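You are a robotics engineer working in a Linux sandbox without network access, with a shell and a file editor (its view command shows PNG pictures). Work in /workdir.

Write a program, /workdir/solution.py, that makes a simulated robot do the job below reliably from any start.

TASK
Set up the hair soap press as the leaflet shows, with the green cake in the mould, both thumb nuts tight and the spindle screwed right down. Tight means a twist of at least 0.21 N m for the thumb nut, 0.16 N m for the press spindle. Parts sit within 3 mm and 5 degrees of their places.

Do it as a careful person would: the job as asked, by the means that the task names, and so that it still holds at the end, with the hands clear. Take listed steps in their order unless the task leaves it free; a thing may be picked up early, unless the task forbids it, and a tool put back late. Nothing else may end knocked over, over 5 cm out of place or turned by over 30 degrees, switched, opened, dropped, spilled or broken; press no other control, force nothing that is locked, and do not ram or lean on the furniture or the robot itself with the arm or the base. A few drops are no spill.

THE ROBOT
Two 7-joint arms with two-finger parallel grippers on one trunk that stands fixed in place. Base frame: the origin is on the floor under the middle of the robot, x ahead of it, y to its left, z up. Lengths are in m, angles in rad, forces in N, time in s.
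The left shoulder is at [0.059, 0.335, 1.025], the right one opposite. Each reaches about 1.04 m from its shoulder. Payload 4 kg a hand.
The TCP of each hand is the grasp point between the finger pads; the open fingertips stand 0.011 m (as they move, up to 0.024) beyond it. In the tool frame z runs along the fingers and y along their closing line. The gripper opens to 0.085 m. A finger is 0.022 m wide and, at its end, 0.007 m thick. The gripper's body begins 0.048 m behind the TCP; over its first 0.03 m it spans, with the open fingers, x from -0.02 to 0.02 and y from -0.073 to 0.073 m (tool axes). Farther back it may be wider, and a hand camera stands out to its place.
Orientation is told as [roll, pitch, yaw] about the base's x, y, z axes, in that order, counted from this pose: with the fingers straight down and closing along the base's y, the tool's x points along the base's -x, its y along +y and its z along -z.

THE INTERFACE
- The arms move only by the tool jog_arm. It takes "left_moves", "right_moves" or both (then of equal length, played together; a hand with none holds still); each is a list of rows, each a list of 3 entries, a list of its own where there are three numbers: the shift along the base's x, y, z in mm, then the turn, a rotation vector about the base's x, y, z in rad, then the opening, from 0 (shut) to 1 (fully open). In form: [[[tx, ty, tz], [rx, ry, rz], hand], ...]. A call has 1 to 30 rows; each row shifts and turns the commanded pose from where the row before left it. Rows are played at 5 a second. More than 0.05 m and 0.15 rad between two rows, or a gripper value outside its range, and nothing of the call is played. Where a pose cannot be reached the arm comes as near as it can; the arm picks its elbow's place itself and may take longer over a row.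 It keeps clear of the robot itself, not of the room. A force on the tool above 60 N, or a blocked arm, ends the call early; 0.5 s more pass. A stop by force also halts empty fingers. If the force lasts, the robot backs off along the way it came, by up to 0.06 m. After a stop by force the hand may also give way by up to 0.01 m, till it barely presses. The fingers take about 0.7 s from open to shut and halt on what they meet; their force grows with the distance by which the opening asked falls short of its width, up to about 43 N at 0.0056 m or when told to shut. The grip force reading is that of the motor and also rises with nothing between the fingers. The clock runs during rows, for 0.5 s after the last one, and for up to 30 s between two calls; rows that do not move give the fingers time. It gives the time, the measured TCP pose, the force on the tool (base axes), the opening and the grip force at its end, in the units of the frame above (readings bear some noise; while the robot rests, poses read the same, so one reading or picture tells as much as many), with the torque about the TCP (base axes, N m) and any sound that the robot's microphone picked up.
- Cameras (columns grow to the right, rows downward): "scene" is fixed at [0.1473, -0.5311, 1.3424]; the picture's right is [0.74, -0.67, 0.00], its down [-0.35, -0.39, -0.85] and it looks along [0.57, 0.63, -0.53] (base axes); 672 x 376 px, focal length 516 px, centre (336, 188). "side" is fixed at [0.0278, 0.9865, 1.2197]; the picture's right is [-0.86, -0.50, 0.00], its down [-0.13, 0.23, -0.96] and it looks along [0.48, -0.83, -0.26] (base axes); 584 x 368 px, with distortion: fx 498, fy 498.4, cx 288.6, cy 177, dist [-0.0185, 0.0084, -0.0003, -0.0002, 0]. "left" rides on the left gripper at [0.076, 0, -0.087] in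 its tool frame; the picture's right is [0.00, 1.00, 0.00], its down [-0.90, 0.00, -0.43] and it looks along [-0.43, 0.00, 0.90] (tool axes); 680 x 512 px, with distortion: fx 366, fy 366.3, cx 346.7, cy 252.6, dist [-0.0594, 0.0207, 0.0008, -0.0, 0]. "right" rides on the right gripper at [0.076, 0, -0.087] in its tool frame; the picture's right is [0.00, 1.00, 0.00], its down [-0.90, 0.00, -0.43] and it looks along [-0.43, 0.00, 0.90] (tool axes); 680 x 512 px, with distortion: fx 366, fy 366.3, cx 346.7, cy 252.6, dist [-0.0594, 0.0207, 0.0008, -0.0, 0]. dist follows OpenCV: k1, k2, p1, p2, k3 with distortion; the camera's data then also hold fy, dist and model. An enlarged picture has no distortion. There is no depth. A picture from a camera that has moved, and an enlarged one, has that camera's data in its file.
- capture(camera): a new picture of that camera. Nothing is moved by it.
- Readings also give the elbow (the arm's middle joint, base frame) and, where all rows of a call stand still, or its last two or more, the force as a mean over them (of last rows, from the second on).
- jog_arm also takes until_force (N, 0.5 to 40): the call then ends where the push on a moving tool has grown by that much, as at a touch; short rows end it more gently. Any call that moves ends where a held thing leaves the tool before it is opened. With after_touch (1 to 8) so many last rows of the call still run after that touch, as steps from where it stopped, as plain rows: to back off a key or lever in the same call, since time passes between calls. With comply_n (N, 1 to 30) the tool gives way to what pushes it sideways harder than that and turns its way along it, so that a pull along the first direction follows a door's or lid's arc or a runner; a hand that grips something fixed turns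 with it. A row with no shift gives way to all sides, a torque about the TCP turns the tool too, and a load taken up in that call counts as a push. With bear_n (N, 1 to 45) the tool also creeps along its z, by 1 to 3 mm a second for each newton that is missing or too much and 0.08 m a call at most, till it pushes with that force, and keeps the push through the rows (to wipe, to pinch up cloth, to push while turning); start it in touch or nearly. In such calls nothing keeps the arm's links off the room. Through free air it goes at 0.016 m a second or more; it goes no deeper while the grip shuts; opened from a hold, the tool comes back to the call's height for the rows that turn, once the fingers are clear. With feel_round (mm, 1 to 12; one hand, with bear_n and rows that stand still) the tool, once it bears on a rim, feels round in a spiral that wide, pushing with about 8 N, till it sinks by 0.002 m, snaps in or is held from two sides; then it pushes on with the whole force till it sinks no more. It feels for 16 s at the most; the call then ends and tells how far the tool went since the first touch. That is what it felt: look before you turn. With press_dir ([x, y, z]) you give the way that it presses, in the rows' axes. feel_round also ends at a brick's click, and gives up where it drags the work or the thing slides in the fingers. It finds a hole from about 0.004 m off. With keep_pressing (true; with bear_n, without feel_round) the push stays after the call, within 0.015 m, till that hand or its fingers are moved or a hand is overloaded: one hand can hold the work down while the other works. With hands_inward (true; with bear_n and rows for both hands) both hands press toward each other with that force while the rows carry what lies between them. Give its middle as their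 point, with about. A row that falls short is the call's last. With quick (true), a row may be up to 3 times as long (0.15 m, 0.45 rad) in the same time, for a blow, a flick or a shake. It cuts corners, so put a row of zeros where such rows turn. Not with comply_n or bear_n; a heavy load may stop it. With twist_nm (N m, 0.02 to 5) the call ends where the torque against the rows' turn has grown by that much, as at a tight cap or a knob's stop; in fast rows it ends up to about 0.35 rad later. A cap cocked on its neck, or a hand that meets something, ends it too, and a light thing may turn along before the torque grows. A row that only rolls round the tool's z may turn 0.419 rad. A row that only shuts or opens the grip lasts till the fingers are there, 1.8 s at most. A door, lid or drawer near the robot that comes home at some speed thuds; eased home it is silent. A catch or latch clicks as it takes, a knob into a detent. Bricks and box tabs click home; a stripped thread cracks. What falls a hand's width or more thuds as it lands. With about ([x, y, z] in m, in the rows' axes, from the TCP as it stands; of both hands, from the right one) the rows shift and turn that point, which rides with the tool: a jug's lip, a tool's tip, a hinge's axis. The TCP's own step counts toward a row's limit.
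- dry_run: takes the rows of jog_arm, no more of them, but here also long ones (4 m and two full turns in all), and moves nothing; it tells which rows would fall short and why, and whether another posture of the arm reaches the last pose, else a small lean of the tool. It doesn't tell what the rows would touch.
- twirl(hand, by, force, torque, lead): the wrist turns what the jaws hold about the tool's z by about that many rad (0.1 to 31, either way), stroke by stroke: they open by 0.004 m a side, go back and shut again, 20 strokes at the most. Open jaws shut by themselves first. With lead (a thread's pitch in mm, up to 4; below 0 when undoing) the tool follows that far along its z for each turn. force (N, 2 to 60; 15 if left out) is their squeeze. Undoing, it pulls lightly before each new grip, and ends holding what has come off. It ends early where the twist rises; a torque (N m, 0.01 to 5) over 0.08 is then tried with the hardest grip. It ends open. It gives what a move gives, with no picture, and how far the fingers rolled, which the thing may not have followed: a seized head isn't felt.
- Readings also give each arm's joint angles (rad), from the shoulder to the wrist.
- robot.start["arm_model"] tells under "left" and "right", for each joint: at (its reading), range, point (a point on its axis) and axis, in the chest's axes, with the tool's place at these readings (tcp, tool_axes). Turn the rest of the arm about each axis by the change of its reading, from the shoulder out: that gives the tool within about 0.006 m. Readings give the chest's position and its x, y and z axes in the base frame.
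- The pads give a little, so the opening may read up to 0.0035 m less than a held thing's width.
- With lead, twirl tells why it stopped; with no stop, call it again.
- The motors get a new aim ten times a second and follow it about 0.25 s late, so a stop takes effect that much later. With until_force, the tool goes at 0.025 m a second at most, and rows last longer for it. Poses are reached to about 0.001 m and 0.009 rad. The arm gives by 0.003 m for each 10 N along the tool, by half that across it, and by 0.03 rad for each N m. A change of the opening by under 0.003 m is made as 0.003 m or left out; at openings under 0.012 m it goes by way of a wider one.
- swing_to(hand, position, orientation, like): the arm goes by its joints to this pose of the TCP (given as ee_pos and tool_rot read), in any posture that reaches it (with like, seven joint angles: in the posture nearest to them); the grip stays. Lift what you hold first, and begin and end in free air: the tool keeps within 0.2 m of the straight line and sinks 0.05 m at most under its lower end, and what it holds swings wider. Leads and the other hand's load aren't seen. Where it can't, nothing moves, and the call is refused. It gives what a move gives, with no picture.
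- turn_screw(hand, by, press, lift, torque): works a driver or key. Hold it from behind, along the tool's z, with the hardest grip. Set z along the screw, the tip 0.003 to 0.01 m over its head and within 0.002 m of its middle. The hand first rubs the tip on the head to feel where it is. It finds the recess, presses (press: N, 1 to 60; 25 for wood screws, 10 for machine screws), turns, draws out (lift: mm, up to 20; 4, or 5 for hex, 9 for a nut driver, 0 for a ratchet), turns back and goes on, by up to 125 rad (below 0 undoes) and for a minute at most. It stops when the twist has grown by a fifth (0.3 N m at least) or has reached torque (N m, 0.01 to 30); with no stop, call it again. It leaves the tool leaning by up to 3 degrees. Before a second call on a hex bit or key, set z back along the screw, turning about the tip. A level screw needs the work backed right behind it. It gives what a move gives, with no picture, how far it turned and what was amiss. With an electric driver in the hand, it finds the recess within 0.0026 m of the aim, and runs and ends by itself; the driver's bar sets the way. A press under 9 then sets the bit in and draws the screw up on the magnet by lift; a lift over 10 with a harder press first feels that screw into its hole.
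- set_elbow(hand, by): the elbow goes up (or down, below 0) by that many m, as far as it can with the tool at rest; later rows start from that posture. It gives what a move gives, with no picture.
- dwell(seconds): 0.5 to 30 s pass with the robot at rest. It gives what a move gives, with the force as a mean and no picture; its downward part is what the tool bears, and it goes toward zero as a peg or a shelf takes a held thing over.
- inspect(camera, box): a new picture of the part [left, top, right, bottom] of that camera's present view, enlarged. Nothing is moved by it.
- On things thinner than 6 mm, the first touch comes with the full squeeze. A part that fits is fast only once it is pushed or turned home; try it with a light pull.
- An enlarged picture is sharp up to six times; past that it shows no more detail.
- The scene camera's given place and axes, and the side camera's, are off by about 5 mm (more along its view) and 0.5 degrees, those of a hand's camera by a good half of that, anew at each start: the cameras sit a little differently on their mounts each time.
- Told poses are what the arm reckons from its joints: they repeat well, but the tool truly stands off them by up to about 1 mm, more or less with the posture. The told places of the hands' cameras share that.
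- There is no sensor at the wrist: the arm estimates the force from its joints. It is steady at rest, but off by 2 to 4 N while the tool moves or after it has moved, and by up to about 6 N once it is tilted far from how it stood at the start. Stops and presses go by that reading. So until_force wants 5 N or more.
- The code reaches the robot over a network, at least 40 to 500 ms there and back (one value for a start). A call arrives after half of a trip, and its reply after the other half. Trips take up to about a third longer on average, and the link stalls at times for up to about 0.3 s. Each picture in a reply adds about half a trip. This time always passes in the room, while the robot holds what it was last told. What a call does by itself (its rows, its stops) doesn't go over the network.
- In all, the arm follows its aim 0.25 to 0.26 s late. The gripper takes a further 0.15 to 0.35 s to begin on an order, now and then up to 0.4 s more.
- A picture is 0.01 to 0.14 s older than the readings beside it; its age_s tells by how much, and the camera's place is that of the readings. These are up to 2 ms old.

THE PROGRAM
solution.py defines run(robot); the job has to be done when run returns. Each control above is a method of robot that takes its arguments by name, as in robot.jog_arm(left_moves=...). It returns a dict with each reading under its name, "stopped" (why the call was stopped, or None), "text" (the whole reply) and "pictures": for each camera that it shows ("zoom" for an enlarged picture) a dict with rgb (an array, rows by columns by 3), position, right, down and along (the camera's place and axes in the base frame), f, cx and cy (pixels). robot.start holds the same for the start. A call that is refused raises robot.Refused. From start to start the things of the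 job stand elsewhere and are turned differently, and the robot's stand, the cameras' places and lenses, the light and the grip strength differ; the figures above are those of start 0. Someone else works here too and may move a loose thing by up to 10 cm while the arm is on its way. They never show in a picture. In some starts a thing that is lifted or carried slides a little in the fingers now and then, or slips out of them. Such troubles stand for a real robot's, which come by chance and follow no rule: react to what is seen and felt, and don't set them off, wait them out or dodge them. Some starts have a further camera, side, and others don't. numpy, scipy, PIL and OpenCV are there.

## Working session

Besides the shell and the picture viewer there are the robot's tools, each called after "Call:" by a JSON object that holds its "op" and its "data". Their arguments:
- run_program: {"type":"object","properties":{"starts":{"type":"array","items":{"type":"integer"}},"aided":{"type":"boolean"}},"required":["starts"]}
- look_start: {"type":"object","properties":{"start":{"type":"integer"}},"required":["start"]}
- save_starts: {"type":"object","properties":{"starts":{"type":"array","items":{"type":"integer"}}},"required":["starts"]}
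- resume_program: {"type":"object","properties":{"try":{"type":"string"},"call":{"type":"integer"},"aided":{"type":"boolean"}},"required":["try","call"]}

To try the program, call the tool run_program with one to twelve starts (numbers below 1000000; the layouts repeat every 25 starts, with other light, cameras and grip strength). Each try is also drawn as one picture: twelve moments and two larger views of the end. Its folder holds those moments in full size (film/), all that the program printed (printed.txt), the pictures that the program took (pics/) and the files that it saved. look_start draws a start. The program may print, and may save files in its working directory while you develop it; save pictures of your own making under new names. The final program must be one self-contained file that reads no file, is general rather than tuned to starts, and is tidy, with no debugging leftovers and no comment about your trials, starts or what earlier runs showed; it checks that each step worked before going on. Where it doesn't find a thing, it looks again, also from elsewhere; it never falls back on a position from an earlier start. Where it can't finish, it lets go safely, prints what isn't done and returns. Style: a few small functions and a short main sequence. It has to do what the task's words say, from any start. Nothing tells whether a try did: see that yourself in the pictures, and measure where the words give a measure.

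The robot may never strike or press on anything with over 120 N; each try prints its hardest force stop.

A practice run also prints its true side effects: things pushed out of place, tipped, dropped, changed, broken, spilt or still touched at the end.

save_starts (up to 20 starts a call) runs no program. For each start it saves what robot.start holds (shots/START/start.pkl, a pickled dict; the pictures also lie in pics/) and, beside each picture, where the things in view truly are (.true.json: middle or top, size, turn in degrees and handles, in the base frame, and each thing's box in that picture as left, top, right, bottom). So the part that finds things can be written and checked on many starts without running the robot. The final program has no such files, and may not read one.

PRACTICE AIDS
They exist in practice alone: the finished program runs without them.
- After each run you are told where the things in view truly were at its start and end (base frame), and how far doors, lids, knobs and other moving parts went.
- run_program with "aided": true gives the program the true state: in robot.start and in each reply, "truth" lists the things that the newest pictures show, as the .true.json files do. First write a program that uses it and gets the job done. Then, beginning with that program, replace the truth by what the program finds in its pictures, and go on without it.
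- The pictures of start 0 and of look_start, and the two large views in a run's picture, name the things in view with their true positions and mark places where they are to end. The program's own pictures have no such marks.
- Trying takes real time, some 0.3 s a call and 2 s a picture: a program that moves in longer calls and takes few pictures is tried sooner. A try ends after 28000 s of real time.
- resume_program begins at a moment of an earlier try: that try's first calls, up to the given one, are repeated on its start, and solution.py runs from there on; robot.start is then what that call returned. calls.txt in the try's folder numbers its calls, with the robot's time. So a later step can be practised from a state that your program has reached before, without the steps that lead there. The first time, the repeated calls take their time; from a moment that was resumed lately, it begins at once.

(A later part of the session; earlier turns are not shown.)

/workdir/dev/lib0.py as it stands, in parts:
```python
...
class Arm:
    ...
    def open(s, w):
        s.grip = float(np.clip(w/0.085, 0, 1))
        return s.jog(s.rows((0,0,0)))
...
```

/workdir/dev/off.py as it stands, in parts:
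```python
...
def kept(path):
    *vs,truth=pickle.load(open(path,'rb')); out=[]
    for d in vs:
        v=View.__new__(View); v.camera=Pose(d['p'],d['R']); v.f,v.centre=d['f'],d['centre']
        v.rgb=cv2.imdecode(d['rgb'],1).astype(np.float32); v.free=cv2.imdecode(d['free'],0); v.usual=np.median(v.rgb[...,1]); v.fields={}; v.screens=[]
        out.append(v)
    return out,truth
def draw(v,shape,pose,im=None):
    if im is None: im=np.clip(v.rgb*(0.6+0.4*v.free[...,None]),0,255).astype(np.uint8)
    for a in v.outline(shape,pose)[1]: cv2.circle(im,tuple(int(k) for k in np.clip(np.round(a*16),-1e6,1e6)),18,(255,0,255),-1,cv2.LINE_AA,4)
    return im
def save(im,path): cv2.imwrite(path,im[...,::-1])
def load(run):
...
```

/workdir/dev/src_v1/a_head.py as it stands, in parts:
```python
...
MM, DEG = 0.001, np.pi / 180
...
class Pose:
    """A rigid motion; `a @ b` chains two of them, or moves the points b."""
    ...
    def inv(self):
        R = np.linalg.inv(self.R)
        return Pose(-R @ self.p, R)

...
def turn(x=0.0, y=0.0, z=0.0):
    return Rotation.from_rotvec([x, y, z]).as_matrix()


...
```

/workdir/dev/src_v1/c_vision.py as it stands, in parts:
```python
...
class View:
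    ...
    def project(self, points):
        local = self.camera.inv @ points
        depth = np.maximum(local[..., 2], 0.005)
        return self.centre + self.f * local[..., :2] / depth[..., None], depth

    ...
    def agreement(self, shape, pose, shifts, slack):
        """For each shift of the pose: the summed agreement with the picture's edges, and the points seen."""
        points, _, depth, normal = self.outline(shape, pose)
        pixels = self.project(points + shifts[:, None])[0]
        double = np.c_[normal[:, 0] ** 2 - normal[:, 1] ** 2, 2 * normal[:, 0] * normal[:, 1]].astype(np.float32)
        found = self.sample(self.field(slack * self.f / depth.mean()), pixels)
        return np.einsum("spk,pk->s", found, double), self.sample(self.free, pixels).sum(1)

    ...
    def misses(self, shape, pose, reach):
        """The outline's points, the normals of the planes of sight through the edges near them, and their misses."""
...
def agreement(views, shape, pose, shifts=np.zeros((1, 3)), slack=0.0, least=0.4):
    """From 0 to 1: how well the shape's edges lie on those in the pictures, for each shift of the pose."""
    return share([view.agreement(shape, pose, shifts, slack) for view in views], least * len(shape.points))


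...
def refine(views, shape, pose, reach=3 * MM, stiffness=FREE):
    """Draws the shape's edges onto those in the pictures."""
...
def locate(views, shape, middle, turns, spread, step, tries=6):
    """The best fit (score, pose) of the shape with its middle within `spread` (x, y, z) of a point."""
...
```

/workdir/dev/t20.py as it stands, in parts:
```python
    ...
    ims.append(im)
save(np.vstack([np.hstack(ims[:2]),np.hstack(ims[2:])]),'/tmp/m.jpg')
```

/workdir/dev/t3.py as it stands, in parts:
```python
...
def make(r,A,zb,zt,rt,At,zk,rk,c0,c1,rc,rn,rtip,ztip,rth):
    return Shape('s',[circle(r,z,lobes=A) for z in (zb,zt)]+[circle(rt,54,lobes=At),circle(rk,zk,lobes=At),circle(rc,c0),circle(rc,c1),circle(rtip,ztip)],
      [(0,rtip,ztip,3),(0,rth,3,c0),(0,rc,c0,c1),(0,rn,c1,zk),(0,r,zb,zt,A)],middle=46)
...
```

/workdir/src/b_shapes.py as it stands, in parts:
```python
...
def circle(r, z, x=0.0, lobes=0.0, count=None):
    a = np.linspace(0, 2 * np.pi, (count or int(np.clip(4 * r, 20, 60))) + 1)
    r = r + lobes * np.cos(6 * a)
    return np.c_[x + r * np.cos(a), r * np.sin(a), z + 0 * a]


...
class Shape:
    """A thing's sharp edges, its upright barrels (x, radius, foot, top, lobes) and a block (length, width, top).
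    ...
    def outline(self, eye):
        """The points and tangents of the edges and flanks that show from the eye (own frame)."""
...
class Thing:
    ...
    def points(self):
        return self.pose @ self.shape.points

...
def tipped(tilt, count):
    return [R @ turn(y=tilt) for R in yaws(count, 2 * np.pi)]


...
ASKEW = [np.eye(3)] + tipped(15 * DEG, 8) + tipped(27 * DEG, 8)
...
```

```bash
cd /workdir; for s in 0 5 9 12; do echo "## $s"; grep -v "joints\|^survey\|^measure\|neighbour\|^calib\|   R " runs/041_start$s/printed.txt | head -28 | cut -c1-170; done; python3 - <<'E'
import pickle,cv2,numpy as np,glob
ims=[]
for f in sorted(glob.glob('runs/041_start9/k*fallen*'))+sorted(glob.glob('runs/041_start0/k*fallen*')):
    d=pickle.load(open(f,'rb'))
    for v in d[:-1]:
        im=cv2.imdecode(v['rgb'],1)[...,::-1]
        h,w=im.shape[:2]; im=cv2.resize(im[h//2-150:h//2+150,w//2-150:w//2+150],(260,260)); cv2.putText(im,f[9:].replace('fallen_','')[:-4],(2,12),0,0.45,(255,0,255),1); ims.append(im)
while len(ims)%6: ims.append(ims[0]*0)
cv2.imwrite('/tmp/m.jpg',np.vstack([np.hstack(ims[i:i+6]) for i in range(0,len(ims),6)]))
E
```

```text
## 0
plan flower die cost 1.23 left grip 7 lean 60 tilt 0 -> 90 [-14.28 -58.28   4.61] [0.56 0.24 0.78]
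   [47 jog_arm] left hand out of reach, approached as far as the arm can: row 14 (row 14: joint 4 at its end (1 is at the shoulder); short by 0.022 m and 0.07 rad)
Trouble the left arm fell short
   [50 jog_arm] left hand out of reach, approached as far as the arm can: row 3 (row 3: joint 4 at its end (1 is at the shoulder); short by 0.008 m and 0.0 rad)
plan mould ring cost 1.19 left grip 3 lean 36 tilt 0 -> 90 [ -7.34 -35.24   1.52] [0.72 0.16 0.78]
width 0.0581
DOWN False [ 0.06  0.17 -1.17] [-4.   0.   4.1] [-56.34  -3.89  81.07]
SET mould ring 0.00 [719 179 782] tilt 90.0 err [-2.7  0.4 -1.2] tilt 90
plan soap cake cost 1.50 left grip 9 lean 75 tilt 0 -> 90 [-39.31 -63.87  -1.46] [0.62 0.24 0.78]
   [66 jog_arm] left hand out of reach, approached as far as the arm can: row 12 (row 12: joint 4 at its end (1 is at the shoulder); short by 0.006 m and 0.017 rad)
Trouble the left arm fell short
   [69 jog_arm] left hand out of reach, approached as far as the arm can: row 1 (row 1: joint 4 at its end (1 is at the shoulder); short by 0.006 m and 0.0 rad)
plan press piston cost 1.50 left grip 9 lean 75 tilt 0 -> 90 [ -9.6  -74.38  -1.61] [0.61 0.24 0.78]
width 0.022
DOWN False [ 0.53  0.11 -0.32] [-1.6 -0.4  3.9] [-29.29  15.69   4.75]
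SET press piston 0.00 [631 236 778] tilt 89.8 err [-0.  -1.5 -1.1] tilt 90
plan thumb nut cost 1.98 left grip 9 lean 75 tilt 0 -> 90 [ -3.09 -74.94  42.91] [0.64 0.13 0.77]
width 0.028
DOWN False [ 0.68 -1.48  0.37] [-1.2 -1.   4.7] [-9.64 11.49 57.74]
SET thumb nut 0.00 [651 134 768] tilt 89.8 err [-1.4  1.8 -0. ] tilt 90
=== checkpoint 1s0 calls 123 time 346.5 real 231 cpu 64
no way flower die
plan mould ring cost 5.20 left grip 18 lean 105 tilt 90 -> 180 [ 10.26 -31.79 -82.12] [0.72 0.18 0.8 ]
width 0.0581
DOWN True [-0.6  -0.29  0.69] [-3.4 -0.9  1.9] [-75.   -0.  -77.9]
SET mould ring 0.00 [722 179 777] tilt 179.8 err [-0.5 -0.3  0.7] tilt 180
no way soap cake
plan press piston cost 3.04 left grip 6 lean 132 tilt 90 -> 180 [  8.13 -42.4    6.4 ] [0.63 0.24 0.78]
## 5
plan flower die cost 0.01 left grip 0 lean 0 tilt 0 -> 90 [-0.    0.   -4.25] [0.58 0.22 0.78]
width 0.0485
   [53 jog_arm] left hand out of reach, approached as far as the arm can: row 13 (row 13: joint 4 at its end (1 is at the shoulder); short by 0.002 m and 0.105 rad)
Trouble the left arm fell short
plan mould ring cost 2.05 left grip 13 lean 48 tilt 0 -> 90 [-47.99   0.93  96.39] [0.73 0.24 0.78]
width 0.0581
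DOWN True [ 1.07 -0.67  0.32] [ 1.3 -0.7  1.5] [-29.87 -34.6   -4.6 ]
SET mould ring 0.00 [708 243 783] tilt 89.9 err [0.5 1.7 0.3] tilt 90
plan soap cake cost 1.26 left grip 7 lean 60 tilt 0 -> 90 [ -2.43 -59.95   1.81] [0.55 0.3  0.78]
   [75 jog_arm] left hand out of reach, approached as far as the arm can: row 11 (row 11: joint 4 at its end (1 is at the shoulder); short by 0.007 m and 0.035 rad)
Trouble the left arm fell short
   [78 jog_arm] left hand out of reach, approached as far as the arm can: row 1 (row 1: joint 4 at its end (1 is at the shoulder); short by 0.004 m and 0.0 rad)
plan press piston cost 1.14 left grip 5 lean 48 tilt 21 -> 90 [-25.28 -49.92  -4.36] [0.56 0.21 0.78]
width 0.0216
Trouble the left arm was stopped on its way
plan thumb nut cost 1.76 left grip 7 lean 60 tilt 0 -> 90 [-40.26 -44.49  -1.64] [0.56 0.19 0.77]
width 0.0281
DOWN True [ 0.71 -0.36  0.51] [ 0.4 -1.4  0.9] [-29.54   5.21  94.05]
SET thumb nut 0.00 [560 192 768] tilt 90.3 err [1.1 0.3 0.3] tilt 90
=== checkpoint 1s0 calls 131 time 365.2 real 237 cpu 60
no way flower die
plan mould ring cost 2.70 left grip 20 lean 90 tilt 90 -> 180 [ -9.34   3.45 -11.7 ] [ 0.57 -0.13  0.8 ]
width 0.0581
DOWN True [-0.7  -0.08  0.79] [ 2.4 -1.9  4.1] [ 15.63 -88.63  53.15]
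SET mould ring 0.00 [ 571 -127  777] tilt 180.0 err [-0.4 -0.1  0.7] tilt 180
no way soap cake
no way press piston
plan thumb nut cost 2.96 right grip 10 lean 105 tilt 90 -> 180 [14.43 -2.75 33.77] [0.56 0.19 0.77]
## 9
plan flower die cost 1.16 left grip 4 lean 48 tilt 0 -> 90 [  0.28 -48.    16.22] [0.61 0.19 0.78]
width 0.0484
DOWN True [ 0.12 -0.69  0.32] [-2.7  0.9  2.6] [ 44.9   -8.56 -54.59]
SET flower die 0.00 [610 180 784] tilt 90.1 err [-9.7 34.7 20.8] tilt 180
plan mould ring cost 1.31 left grip 0 lean 0 tilt 15 -> 90 [-14.52  -0.01   3.57] [0.59 0.24 0.78]
Trouble the left arm was stopped on its way
plan soap cake cost 2.02 left grip 13 lean 48 tilt 16 -> 90 [ 31.47  -8.22 -94.22] [0.66 0.23 0.78]
width 0.044
DOWN False [-0.3   0.64  0.14] [-2.7  1.7  1.9] [-22.07 -36.85  -6.55]
SET soap cake 0.00 [652 231 777] tilt 90.6 err [ 1.5 -1.5  0.6] tilt 94
plan press piston cost 2.45 left grip 7 lean 60 tilt 15 -> 90 [-19.71 -60.34   1.73] [ 0.64 -0.18  0.78]
width 0.022
DOWN False [ 1.6  -0.54 -0.04] [-1.3  0.3  2. ] [ 13.55 -39.13 -67.47]
SET press piston 0.00 [ 634 -191  778] tilt 90.0 err [-2.1  1.4 -0.7] tilt 90
plan thumb nut cost 1.55 right grip 9 lean 75 tilt 0 -> 90 [ -0.29 -75.   -21.43] [ 0.59 -0.14  0.77]
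width 0.0273
DOWN False [ 0.88  1.09 -0.35] [ 0.6 -2.   3.1] [-9.64 11.49 19.  ]
SET thumb nut 0.00 [ 593 -134  767] tilt 90.0 err [-0.5  0.7 -0.7] tilt 90
=== checkpoint 1s0 calls 139 time 347.5 real 231 cpu 60
plan flower die cost 2.90 right grip 16 lean 120 tilt 180 -> 180 [ 38.79 -45.78  -0.36] [0.62 0.14 0.77]
width 0.0587
DOWN False [-0.58 -0.11  0.2 ] [ 1.6 -2.3 -0.9] [ 38.57 -45.96  -0.64]
SET flower die 0.00 [619 145 763] tilt 179.9 err [-0.6  0.9  0.1] tilt 180
no way mould ring
plan soap cake cost 2.90 left grip 18 lean 105 tilt 91 -> 180 [14.28 10.19 -8.52] [ 0.57 -0.19  0.77]
width 0.0444
DOWN True [0.98 0.32 2.23] [-2.6  2.5 -0.9] [-25.65 -70.48  26.09]
SET soap cake 0.00 [ 573 -190  766] tilt 179.8 err [-0.7  0.2  1.2] tilt 180
## 12
plan flower die cost 1.52 left grip 9 lean 75 tilt 0 -> 90 [-19.27 -72.48   2.76] [0.56 0.14 0.78]
   [47 jog_arm] left hand out of reach, approached as far as the arm can: row 13 (row 13: joint 4 at its end (1 is at the shoulder); short by 0.022 m and 0.105 rad)
Trouble the left arm fell short
   [50 jog_arm] left hand out of reach, approached as far as the arm can: row 2 (row 2: joint 4 at its end (1 is at the shoulder); short by 0.008 m and 0.0 rad)
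plan mould ring cost 1.80 right grip 4 lean 48 tilt 0 -> 90 [ 25.02 -40.97  -2.78] [ 0.65 -0.26  0.78]
width 0.058
DOWN False [ 0.88  0.19 -1.03] [ 1.8 -0.7  1.8] [  28.89  -35.42 -115.82]
SET mould ring 0.00 [ 644 -281  782] tilt 90.1 err [ 0.2 -0.3 -1. ] tilt 90
plan soap cake cost 1.89 left grip 3 lean 36 tilt 15 -> 90 [-22.84 -35.37   1.54] [0.67 0.13 0.78]
width 0.0433
DOWN False [-0.84  0.45 -0.68] [-2.6 -1.1  5.5] [-46.77 -27.   136.48]
SET soap cake 0.00 [669 140 776] tilt 90.3 err [ 0.7 -1.1 -0.3] tilt 94
plan press piston cost 1.41 left grip 4 lean 48 tilt 0 -> 90 [-16.82 -44.96   4.76] [0.64 0.08 0.78]
width 0.0216
DOWN False [ 0.48 -1.04 -0.51] [-2.2  2.  -0.6] [ 32.46 -28.14 -88.43]
SET press piston 0.00 [633  65 778] tilt 90.1 err [ 0.4  3.1 -1.1] tilt 90
plan thumb nut cost 2.62 right grip 7 lean 60 tilt 0 -> 90 [-15.67 -57.92 -27.17] [ 0.62 -0.22  0.77]
width 0.0275
DOWN True [ 0.78  0.28 -0.64] [ 0.3  0.2 -0.1] [-10.26 -28.19 147.66]
SET thumb nut 0.00 [ 617 -222  767] tilt 90.1 err [-2.1  0.1 -1. ] tilt 90
=== checkpoint 1s0 calls 141 time 394.3 real 250 cpu 59
no way flower die
plan mould ring cost 2.90 right grip 18 lean 105 tilt 90 -> 180 [-22.94  -9.43  51.38] [ 0.64 -0.28  0.8 ]
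width 0.058
DOWN False [ 0.15 -0.19 -0.15] [ 1.5 -2.9  3.8] [ 57.45 -48.21  45.68]
SET mould ring 0.00 [ 644 -282  776] tilt 179.9 err [-0.5  0.2 -0.2] tilt 180
no way soap cake
plan press piston cost 3.29 left grip 16 lean 120 tilt 90 -> 180 [-35.49  -0.42  78.45] [0.63 0.06 0.78]
```

View /tmp/m.jpg

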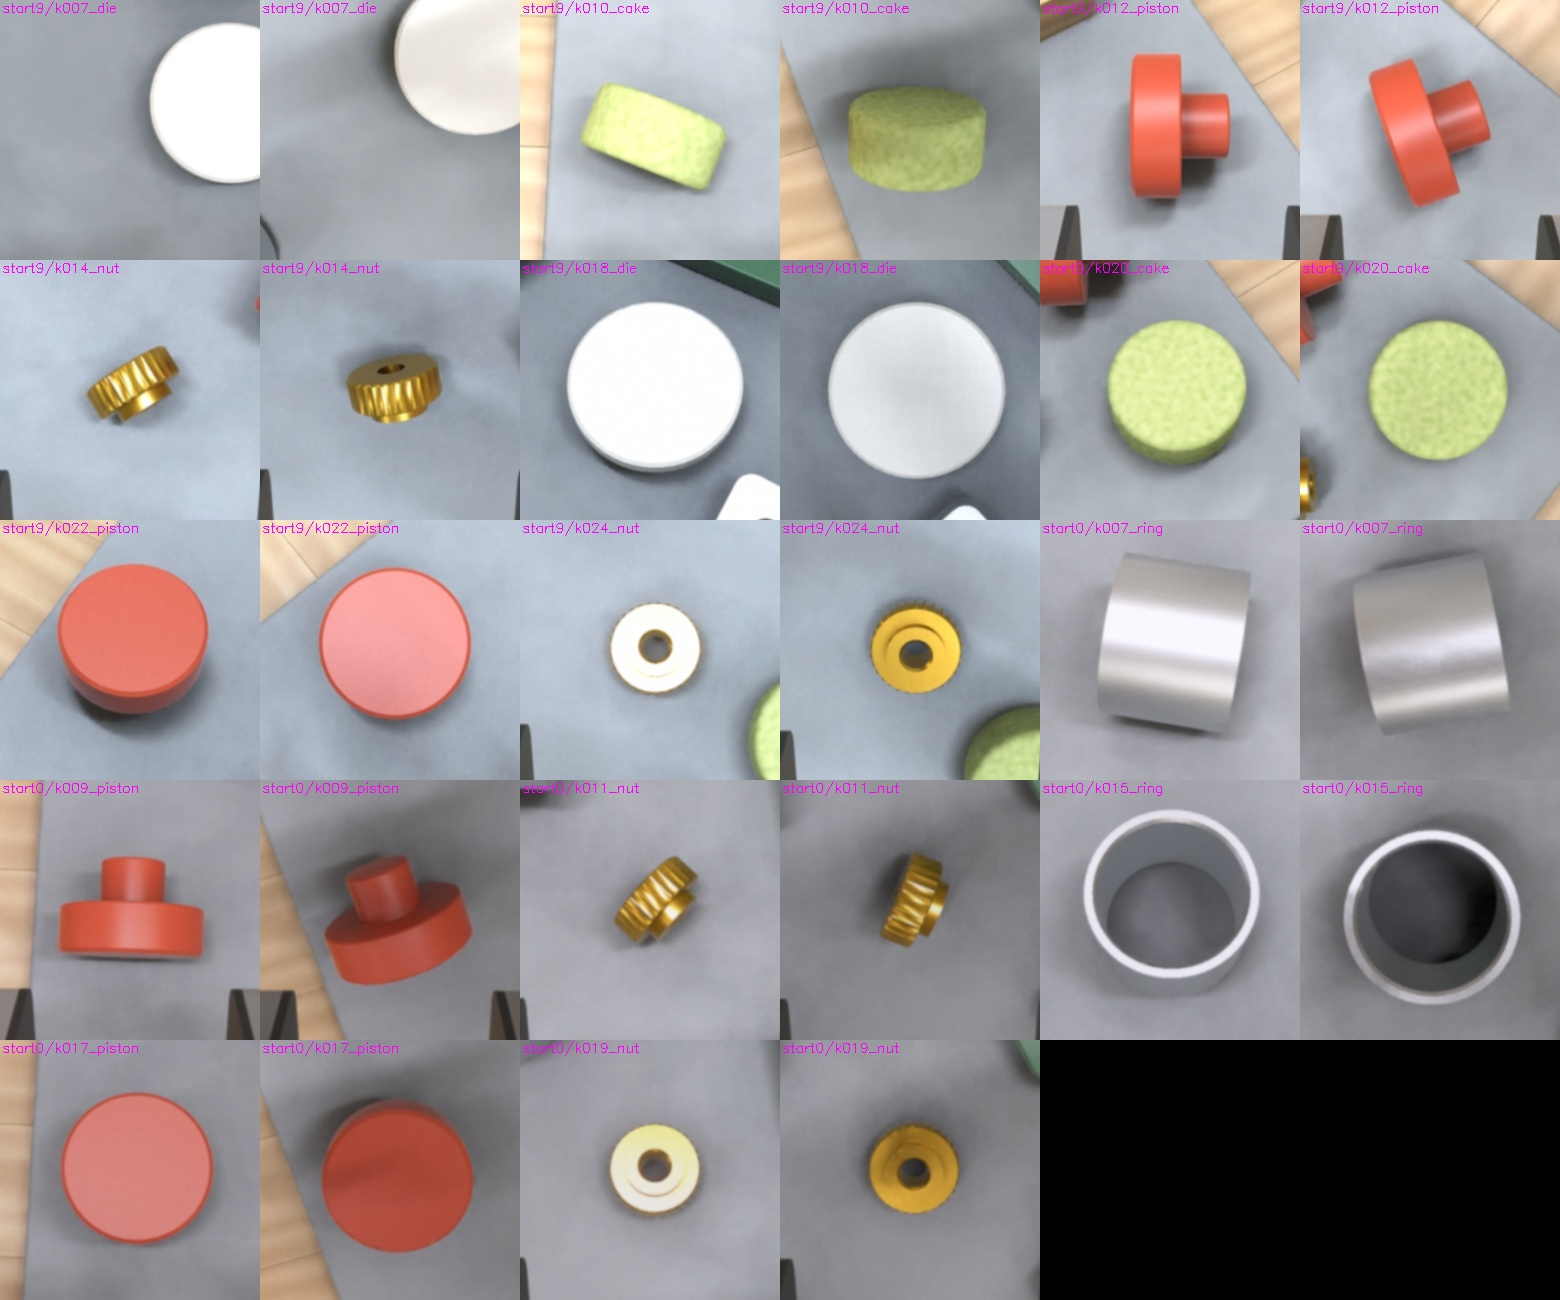

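```bash
cd /workdir; cat > dev/t30.py <<'E'
from off import *
import glob
ims=[]
for f in sorted(glob.glob('/workdir/runs/041_start*/k*again*')):
    vs,T=kept(f); im=np.clip(vs[0].rgb,0,255).astype(np.uint8)
    im=cv2.resize(im,(300,226)); cv2.putText(im,f[18:-10],(2,12),0,0.45,(255,0,255),1); ims.append(im)
while len(ims)%6: ims.append(ims[0]*0)
save(np.vstack([np.hstack(ims[i:i+6]) for i in range(0,len(ims),6)]),'/tmp/m.jpg')
E
cd dev; python3 t30.py; cat dims2.py | head -40; cat fitdims.py | head -60
```

```text
from vis0 import *
G={'flower die':[(29.5,0),(29.5,7),(24.5,17),(23.5,18)],'mould ring':[(29,0),(29,44),(26,44),(25,43)],'soap cake':[(22.3,1.5),(22.3,20.5)],
'press piston':[(24.5,0.5),(24.3,13.7),(10.8,31.7),(11,14)],'thumb nut':[(13.8,0),(13.5,14),(4.3,14)]}
S={'flower die':lambda c:[(0,.0295,0,c[1][1]),(0,.0245,0,.017),(0,.0235,0,.018)],'mould ring':lambda c:[(0,.029,0,.043)],'soap cake':lambda c:[(0,.0223,0,.0205)],'press piston':lambda c:[(0,.0245,0,c[1][1]),(0,.011,0,.0317)],'thumb nut':lambda c:[(0,.0135,0,.014)]}
ims=[]
for run in ('006_start0','006_start4'):
  d=load(run); tb=[t for t in d['truth'] if t['name']=='press base'][0]
  for side in ('left','right'):
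    V=[View(e) for e in d['data'] if e['tag']=='base' and e['side']==side]
    def model(x):
        cs=[rect(.1834,.1094,.014),circ(.0309,.014)]+[circ(.008,.086,s*.07,24) for s in (1,-1)]
        return Rot.from_rotvec([0,0,x[3]]).as_matrix(),x[:3],cs,[(s*.07,r,0,z) for s in (1,-1) for r,z in ((.008,.086),(.004,.108))]
    def setm(x):
        for v in V: v.mount(x[4:10])
    x=np.r_[tb['centre'][:2],.754,np.radians(tb['yaw']),np.zeros(6)]
    x,r=fit(V,x,model,(.008,.006,.004,.003,.002,.001,.001),setm); m=x[4:10]
    print(run,side,x[:4],m*1000,np.median(abs(r)))
    for v in V: print('    view shift',(fit([v],x[:4],model,(.002,.001))[0]-x[:4])*1000)
    for n in G:
      E=[e for e in d['data'] if e['tag']==n and e['side']==side]
      for k,t in enumerate([t for t in d['truth'] if t['name']==n]):
        V=[View(e) for e in E[2*k:2*k+2]]
        if not V or t['tilt']: continue
        for v in V: v.mount(m)
        def model2(x):
            c=x[3:].reshape(-1,2) if len(x)>3 else np.array(G[n])/1000
            return np.eye(3),x[:3],[circ(*a) for a in c],S[n](c)
        y,r=fit(V,np.r_[t['centre'][:2],.754],model2,(.003,.002,.001))
        g=np.array(G[n]).ravel()/1000
        y,r=fit(V,np.r_[y,g],model2,(.0015,.001,.0006,.0005),prior=lambda x:[(x[4]-g[1])*1e4])
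        print('  ',n,t['centre'],y[:3],np.round(y[3:]*1000,1),np.median(abs(r)))
        if run=='006_start0': ims.append(draw(V[1],*model2(y)))
save(ims,'/workdir/pics/a.png',3,0.66)
from off import *
from scipy.spatial import cKDTree
def fitdims(make,p0,sets,iters=6,prior=0.3):
    """sets: list of [views,pose]"""
    names=list(p0); x=np.array([p0[k] for k in names],float); x0=x.copy()
    for it in range(iters):
        sh=make(**dict(zip(names,x))); pert=[make(**dict(zip(names,x+0.004*np.eye(len(x))[k]))) for k in range(len(x))]
        H=np.eye(len(x))*prior**2; g=prior**2*(x-x0); cnt=np.zeros(len(x))
        reach=[1.5,1.2,1,.8,.6,.5,.5,.5][it]*MM
        for s in sets:
            V=s[0]; s[1]=pose=refine(V,sh,s[1],1.5*MM); A=[];B=[];E=[]
            for v in V:
                p,n=v.edge_planes(sh,pose,reach); loc=pose.inv@p; eye=pose.inv@v.camera.p
                J=[]
                for q in pert:
                    o=q.outline(eye)[0]; dd=o[cKDTree(o).query(loc)[1]]-loc; dd[norm(dd,axis=1)>2e-5]=0
                    J.append((dd@pose.R.T*n).sum(1)/0.004/MM)
                A.append(np.array(J).T); B.append(np.c_[n,np.cross(p-pose.p,n)*50]); E.append(((p-v.camera.p)*n).sum(1)/MM)
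            A,B,E=np.vstack(A),np.vstack(B),np.concatenate(E); w=1/np.sqrt(1+(E/(0.4*reach/MM))**2)
            A,B,E=A*w[:,None],B*w[:,None],E*w; cnt+=(A**2).sum(0)
            P=np.linalg.solve(B.T@B+1e-4*np.eye(6),B.T); A=A-B@(P@A); E=E-B@(P@E)
            H+=A.T@A; g+=A.T@E
        x=x-np.linalg.solve(H,g)
    sh=make(**dict(zip(names,x)))
    print(' '.join('%s=%.2f(%d)'%t for t in zip(names,x,cnt)),'| scores',np.round([agreement(s[0],sh,s[1])[0] for s in sets],2))
    return sh
```

View /tmp/m.jpg

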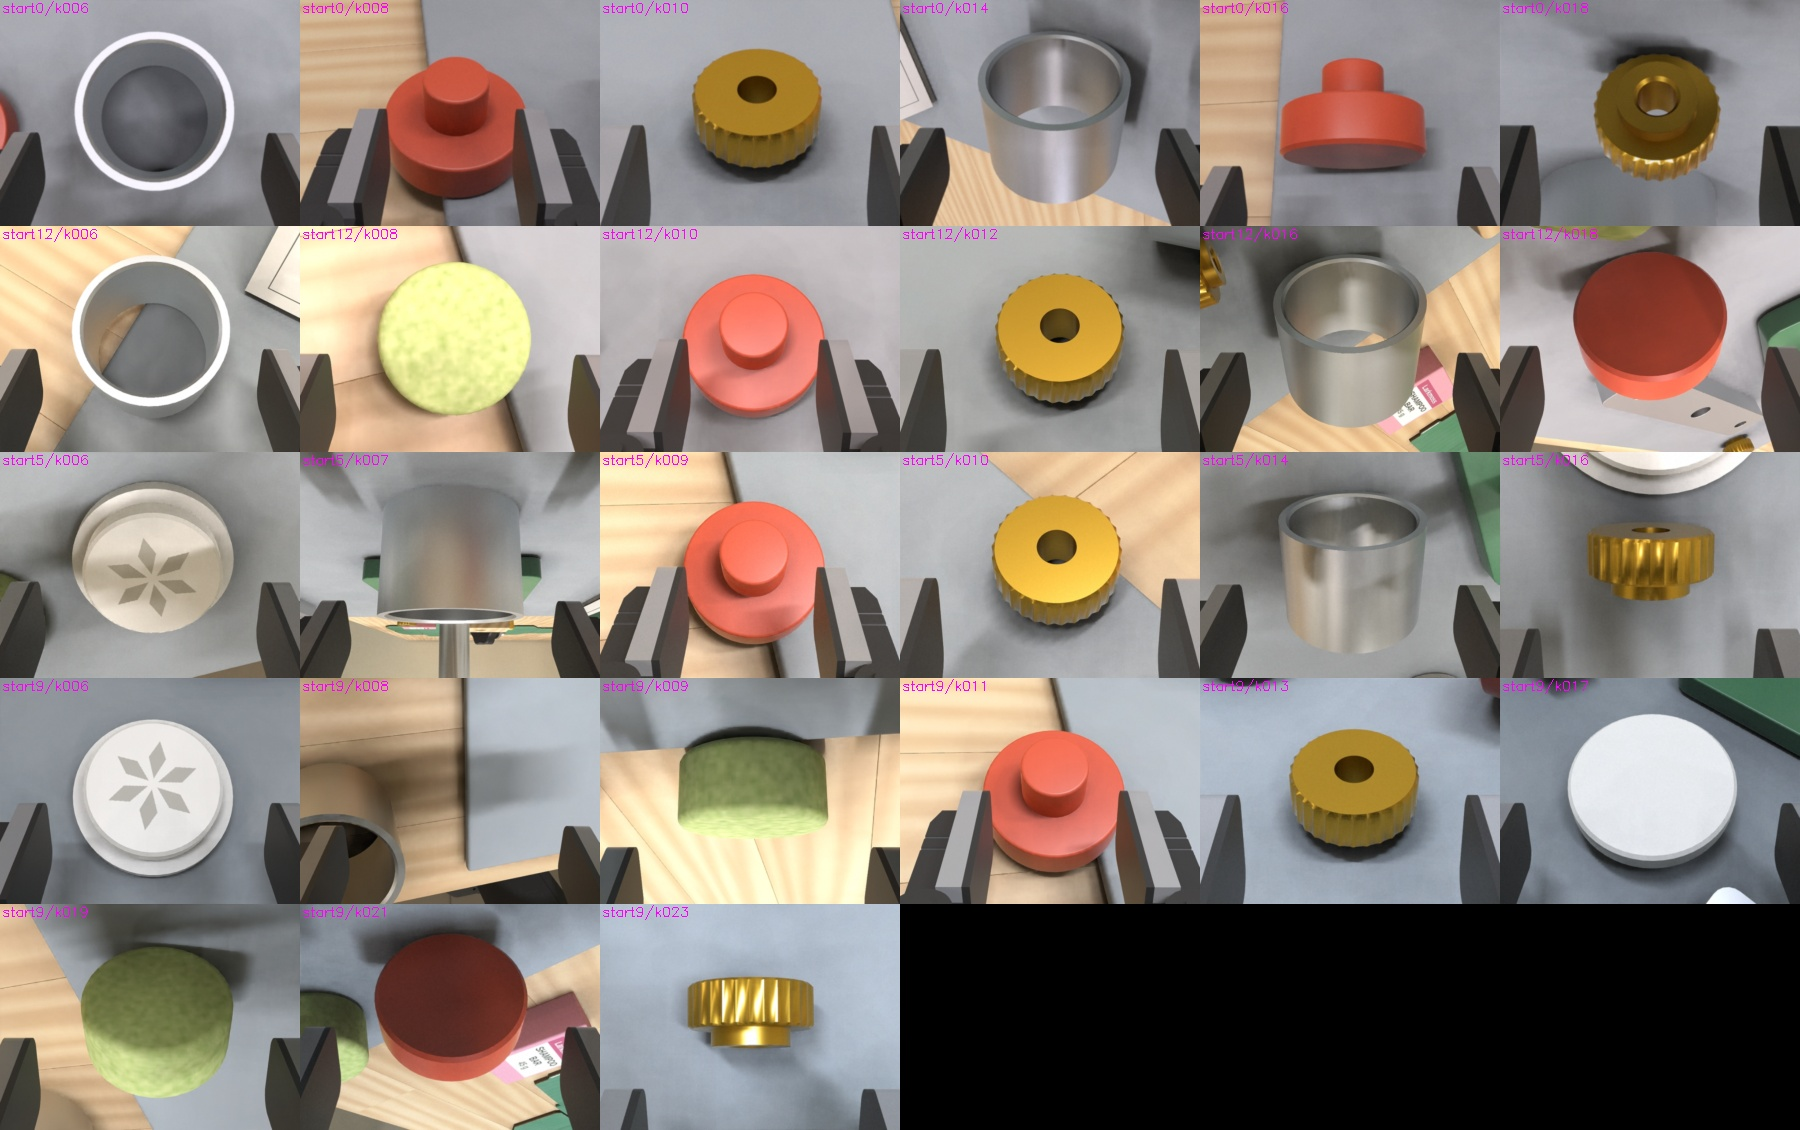

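```bash
cd /workdir/dev; cat > t31.py <<'E'
from off import *
for f in sorted(glob.glob('/workdir/runs/041_start9/k0*'))[:10]:
    T=pickle.load(open(f,'rb'))[-1]; print(f[-22:], [(t['centre'],t['tilt']) for t in T['mould ring']])
from scipy.spatial import cKDTree
def hides(self, points, eye):
    ray, hidden, skin = eye - points, np.zeros(len(points), bool), 0.4 * MM
    for x, r, foot, top, lobes in self.barrels:
        ends = (np.array([[foot + skin], [top - skin]]) - points[:, 2]) / (ray[:, 2] + 1e-12)
        enter, leave = np.maximum(ends.min(0), 0), ends.max(0)
        offset = points[:, :2] - [x, 0]
        nearest = np.clip(-(offset * ray[:, :2]).sum(1) / (ray[:, :2] ** 2 + 1e-12).sum(1), enter, leave)
        u, v = (offset + nearest[:, None] * ray[:, :2]).T
        hidden |= (leave > enter) & (np.hypot(u, v) < r + lobes * np.cos(6 * np.arctan2(v, u)) - skin)
    exits = points + ray * (self.height * (ray[:, 2:] > 0) - points[:, 2:]) / (ray[:, 2:] + 1e-12)
    return hidden & (np.maximum(norm(points[:, :2], axis=1) - skin, norm(exits[:, :2], axis=1) + skin) > self.bore)
Shape.hides=hides
def nut(rt=13.55,rh=4.35,rl=13.6,zl=4,rb=9,rc=5.1,rk=13.8):
    return Shape("thumb nut",[circle(rt,14),circle(rh,14),circle(rl,zl),circle(rb,0),circle(rc,0)],[(0,rk,zl,13.8),(0,rb,0,zl)],mark=(14,13),turns=ASKEW[:9],bore=4.35)
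sets=[]; ims=[]
FALLEN=tipped(90*DEG,24)+[turn(x=np.pi)]
for f in sorted(glob.glob('/workdir/runs/041_start*/k*fallen_nut*'))+['/workdir/runs/040_start4/k087_measure.pkl','/workdir/runs/040_start4/k072_measure.pkl']+['/workdir/runs/041_start%s_again.pkl'%k for k in ('0/k010','0/k018','5/k016','9/k023','9/k013','12/k012')]+['/workdir/runs/040_start4/k091_again.pkl']:
    vs,T=kept(f); v=vs[0]
    t=min(T['thumb nut'],key=lambda t:norm(v.project(np.array(t['centre']))[0]-(340,256)))
    sc,p=locate(vs,nut(),np.array(t['centre']),[R for R in FALLEN+[np.eye(3)] if abs(Pose(R=R).tilt/DEG-t['tilt'])<20],(0.004,)*3,1.5*MM)
    print(f[14:],'%.2f'%sc,t['tilt'],'%.0f'%(p.tilt/DEG),(p@nut().middle-t['centre'])/MM); sets.append([vs,p])
def fitdims(make,p0,sets,iters=6,prior=0.3):
    names=list(p0); x=np.array([p0[k] for k in names],float); x0=x.copy()
    for it in range(iters):
        sh=make(**dict(zip(names,x))); pert=[make(**dict(zip(names,x+0.004*np.eye(len(x))[k]))) for k in range(len(x))]
        H=np.eye(len(x))*prior**2; g=prior**2*(x-x0); cnt=np.zeros(len(x))
        reach=[1.2,1,.8,.6,.5,.5,.5,.5][it]*MM
        for s in sets:
            V=s[0]; s[1]=pose=refine(V,sh,s[1],1*MM); A=[];B=[];E=[]
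            for v in V:
                p,n,e=v.misses(sh,pose,reach); loc=pose.inv@p; eye=pose.inv@v.camera.p
                J=[]
                for q in pert:
                    o=q.outline(eye)[0]; dd=o[cKDTree(o).query(loc)[1]]-loc; dd[norm(dd,axis=1)>2e-5]=0
                    J.append((dd@pose.R.T*n).sum(1)/0.004/MM)
                A.append(np.array(J).T); B.append(np.c_[n,np.cross(p-pose.p,n)*50]); E.append(e/MM)
            A,B,E=np.vstack(A),np.vstack(B),np.concatenate(E); w=1/np.sqrt(1+(E/(0.4*reach/MM))**2)
            A,B,E=A*w[:,None],B*w[:,None],E*w; cnt+=(A**2).sum(0)
            P=np.linalg.solve(B.T@B+1e-4*np.eye(6),B.T); A=A-B@(P@A); E=E-B@(P@E)
            H+=A.T@A; g+=A.T@E
        x=x-np.linalg.solve(H,g)
    sh=make(**dict(zip(names,x)))
    print(' '.join('%s=%.2f(%d)'%t for t in zip(names,x,cnt)),'| scores',np.round([agreement(s[0],sh,s[1])[0] for s in sets],2))
    return sh
sh=fitdims(nut,dict(rh=4.35,rl=13.6,zl=4.05,rb=9.05,rc=5.1,rk=13.8),sets)
for vs,p in sets:
    v=vs[-1]; im=draw(v,sh,p); c=v.project(p@sh.middle); r=int(0.02*v.f/c[1]); x,y=c[0].astype(int)
    ims.append(cv2.resize(im[max(y-r,0):y+r,max(x-r,0):x+r],(320,320)))
while len(ims)%5: ims.append(ims[0]*0)
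save(np.vstack([np.hstack(ims[i:i+5]) for i in range(0,len(ims),5)]),'/tmp/m.jpg')
E
python3 t31.py
```

```text
start9/k000_survey.pkl [([0.581, 0.282, 0.773], 14)]
tart9/k001_measure.pkl [([0.581, 0.282, 0.773], 14)]
tart9/k002_measure.pkl [([0.581, 0.282, 0.773], 14)]
tart9/k003_measure.pkl [([0.581, 0.282, 0.773], 14)]
tart9/k004_measure.pkl [([0.581, 0.282, 0.773], 14)]
tart9/k005_measure.pkl [([0.581, 0.282, 0.773], 14)]
_start9/k006_again.pkl [([0.581, 0.282, 0.773], 14)]
t9/k007_fallen_die.pkl [([0.581, 0.282, 0.773], 14)]
_start9/k008_again.pkl [([0.56, 0.335, 0.767], 0)]
_start9/k009_again.pkl [([0.56, 0.334, 0.767], 0)]
041_start0/k011_fallen_nut.pkl 0.43 90 90 [0.56 0.02 0.32]
041_start0/k019_fallen_nut.pkl 0.61 180 180 [ 0.34 -0.13  0.39]
041_start12/k013_fallen_nut.pkl 0.47 90 90 [-0.53  0.71 -0.63]
041_start5/k011_fallen_nut.pkl 0.47 90 90 [0.74 0.44 0.51]
041_start5/k017_fallen_nut.pkl 0.63 180 179 [-0.34  0.88  0.64]
041_start9/k014_fallen_nut.pkl 0.54 90 90 [-0.06  0.65 -0.61]
041_start9/k024_fallen_nut.pkl 0.62 180 179 [ 0.54  0.7  -0.17]
040_start4/k087_measure.pkl 0.65 180 180 [ 0.4  -0.13  0.23]
040_start4/k072_measure.pkl 0.84 0 0 [ 0.29 -0.46  0.57]
041_start0/k010_again.pkl 0.69 0 0 [-0.48 -0.19 -0.09]
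041_start0/k018_again.pkl 0.48 90 92 [1.01 1.71 0.58]
041_start5/k016_again.pkl 0.52 90 90 [-0.52  1.02 -0.29]
041_start9/k023_again.pkl 0.52 90 87 [-0.92  1.91  2.11]
041_start9/k013_again.pkl 0.70 0 0 [0.28 0.56 0.14]
041_start12/k012_again.pkl 0.67 0 0 [-0.08 -0.2   0.23]
040_start4/k091_again.pkl 0.72 180 180 [ 1.54 -0.44  0.18]
rh=4.37(130) rl=13.52(470) zl=4.10(239) rb=8.91(200) rc=5.16(151) rk=14.09(104) | scores [0.49 0.67 0.52 0.53 0.68 0.6  0.68 0.72 0.87 0.75 0.57 0.57 0.56 0.75 0.81 0.77]
```

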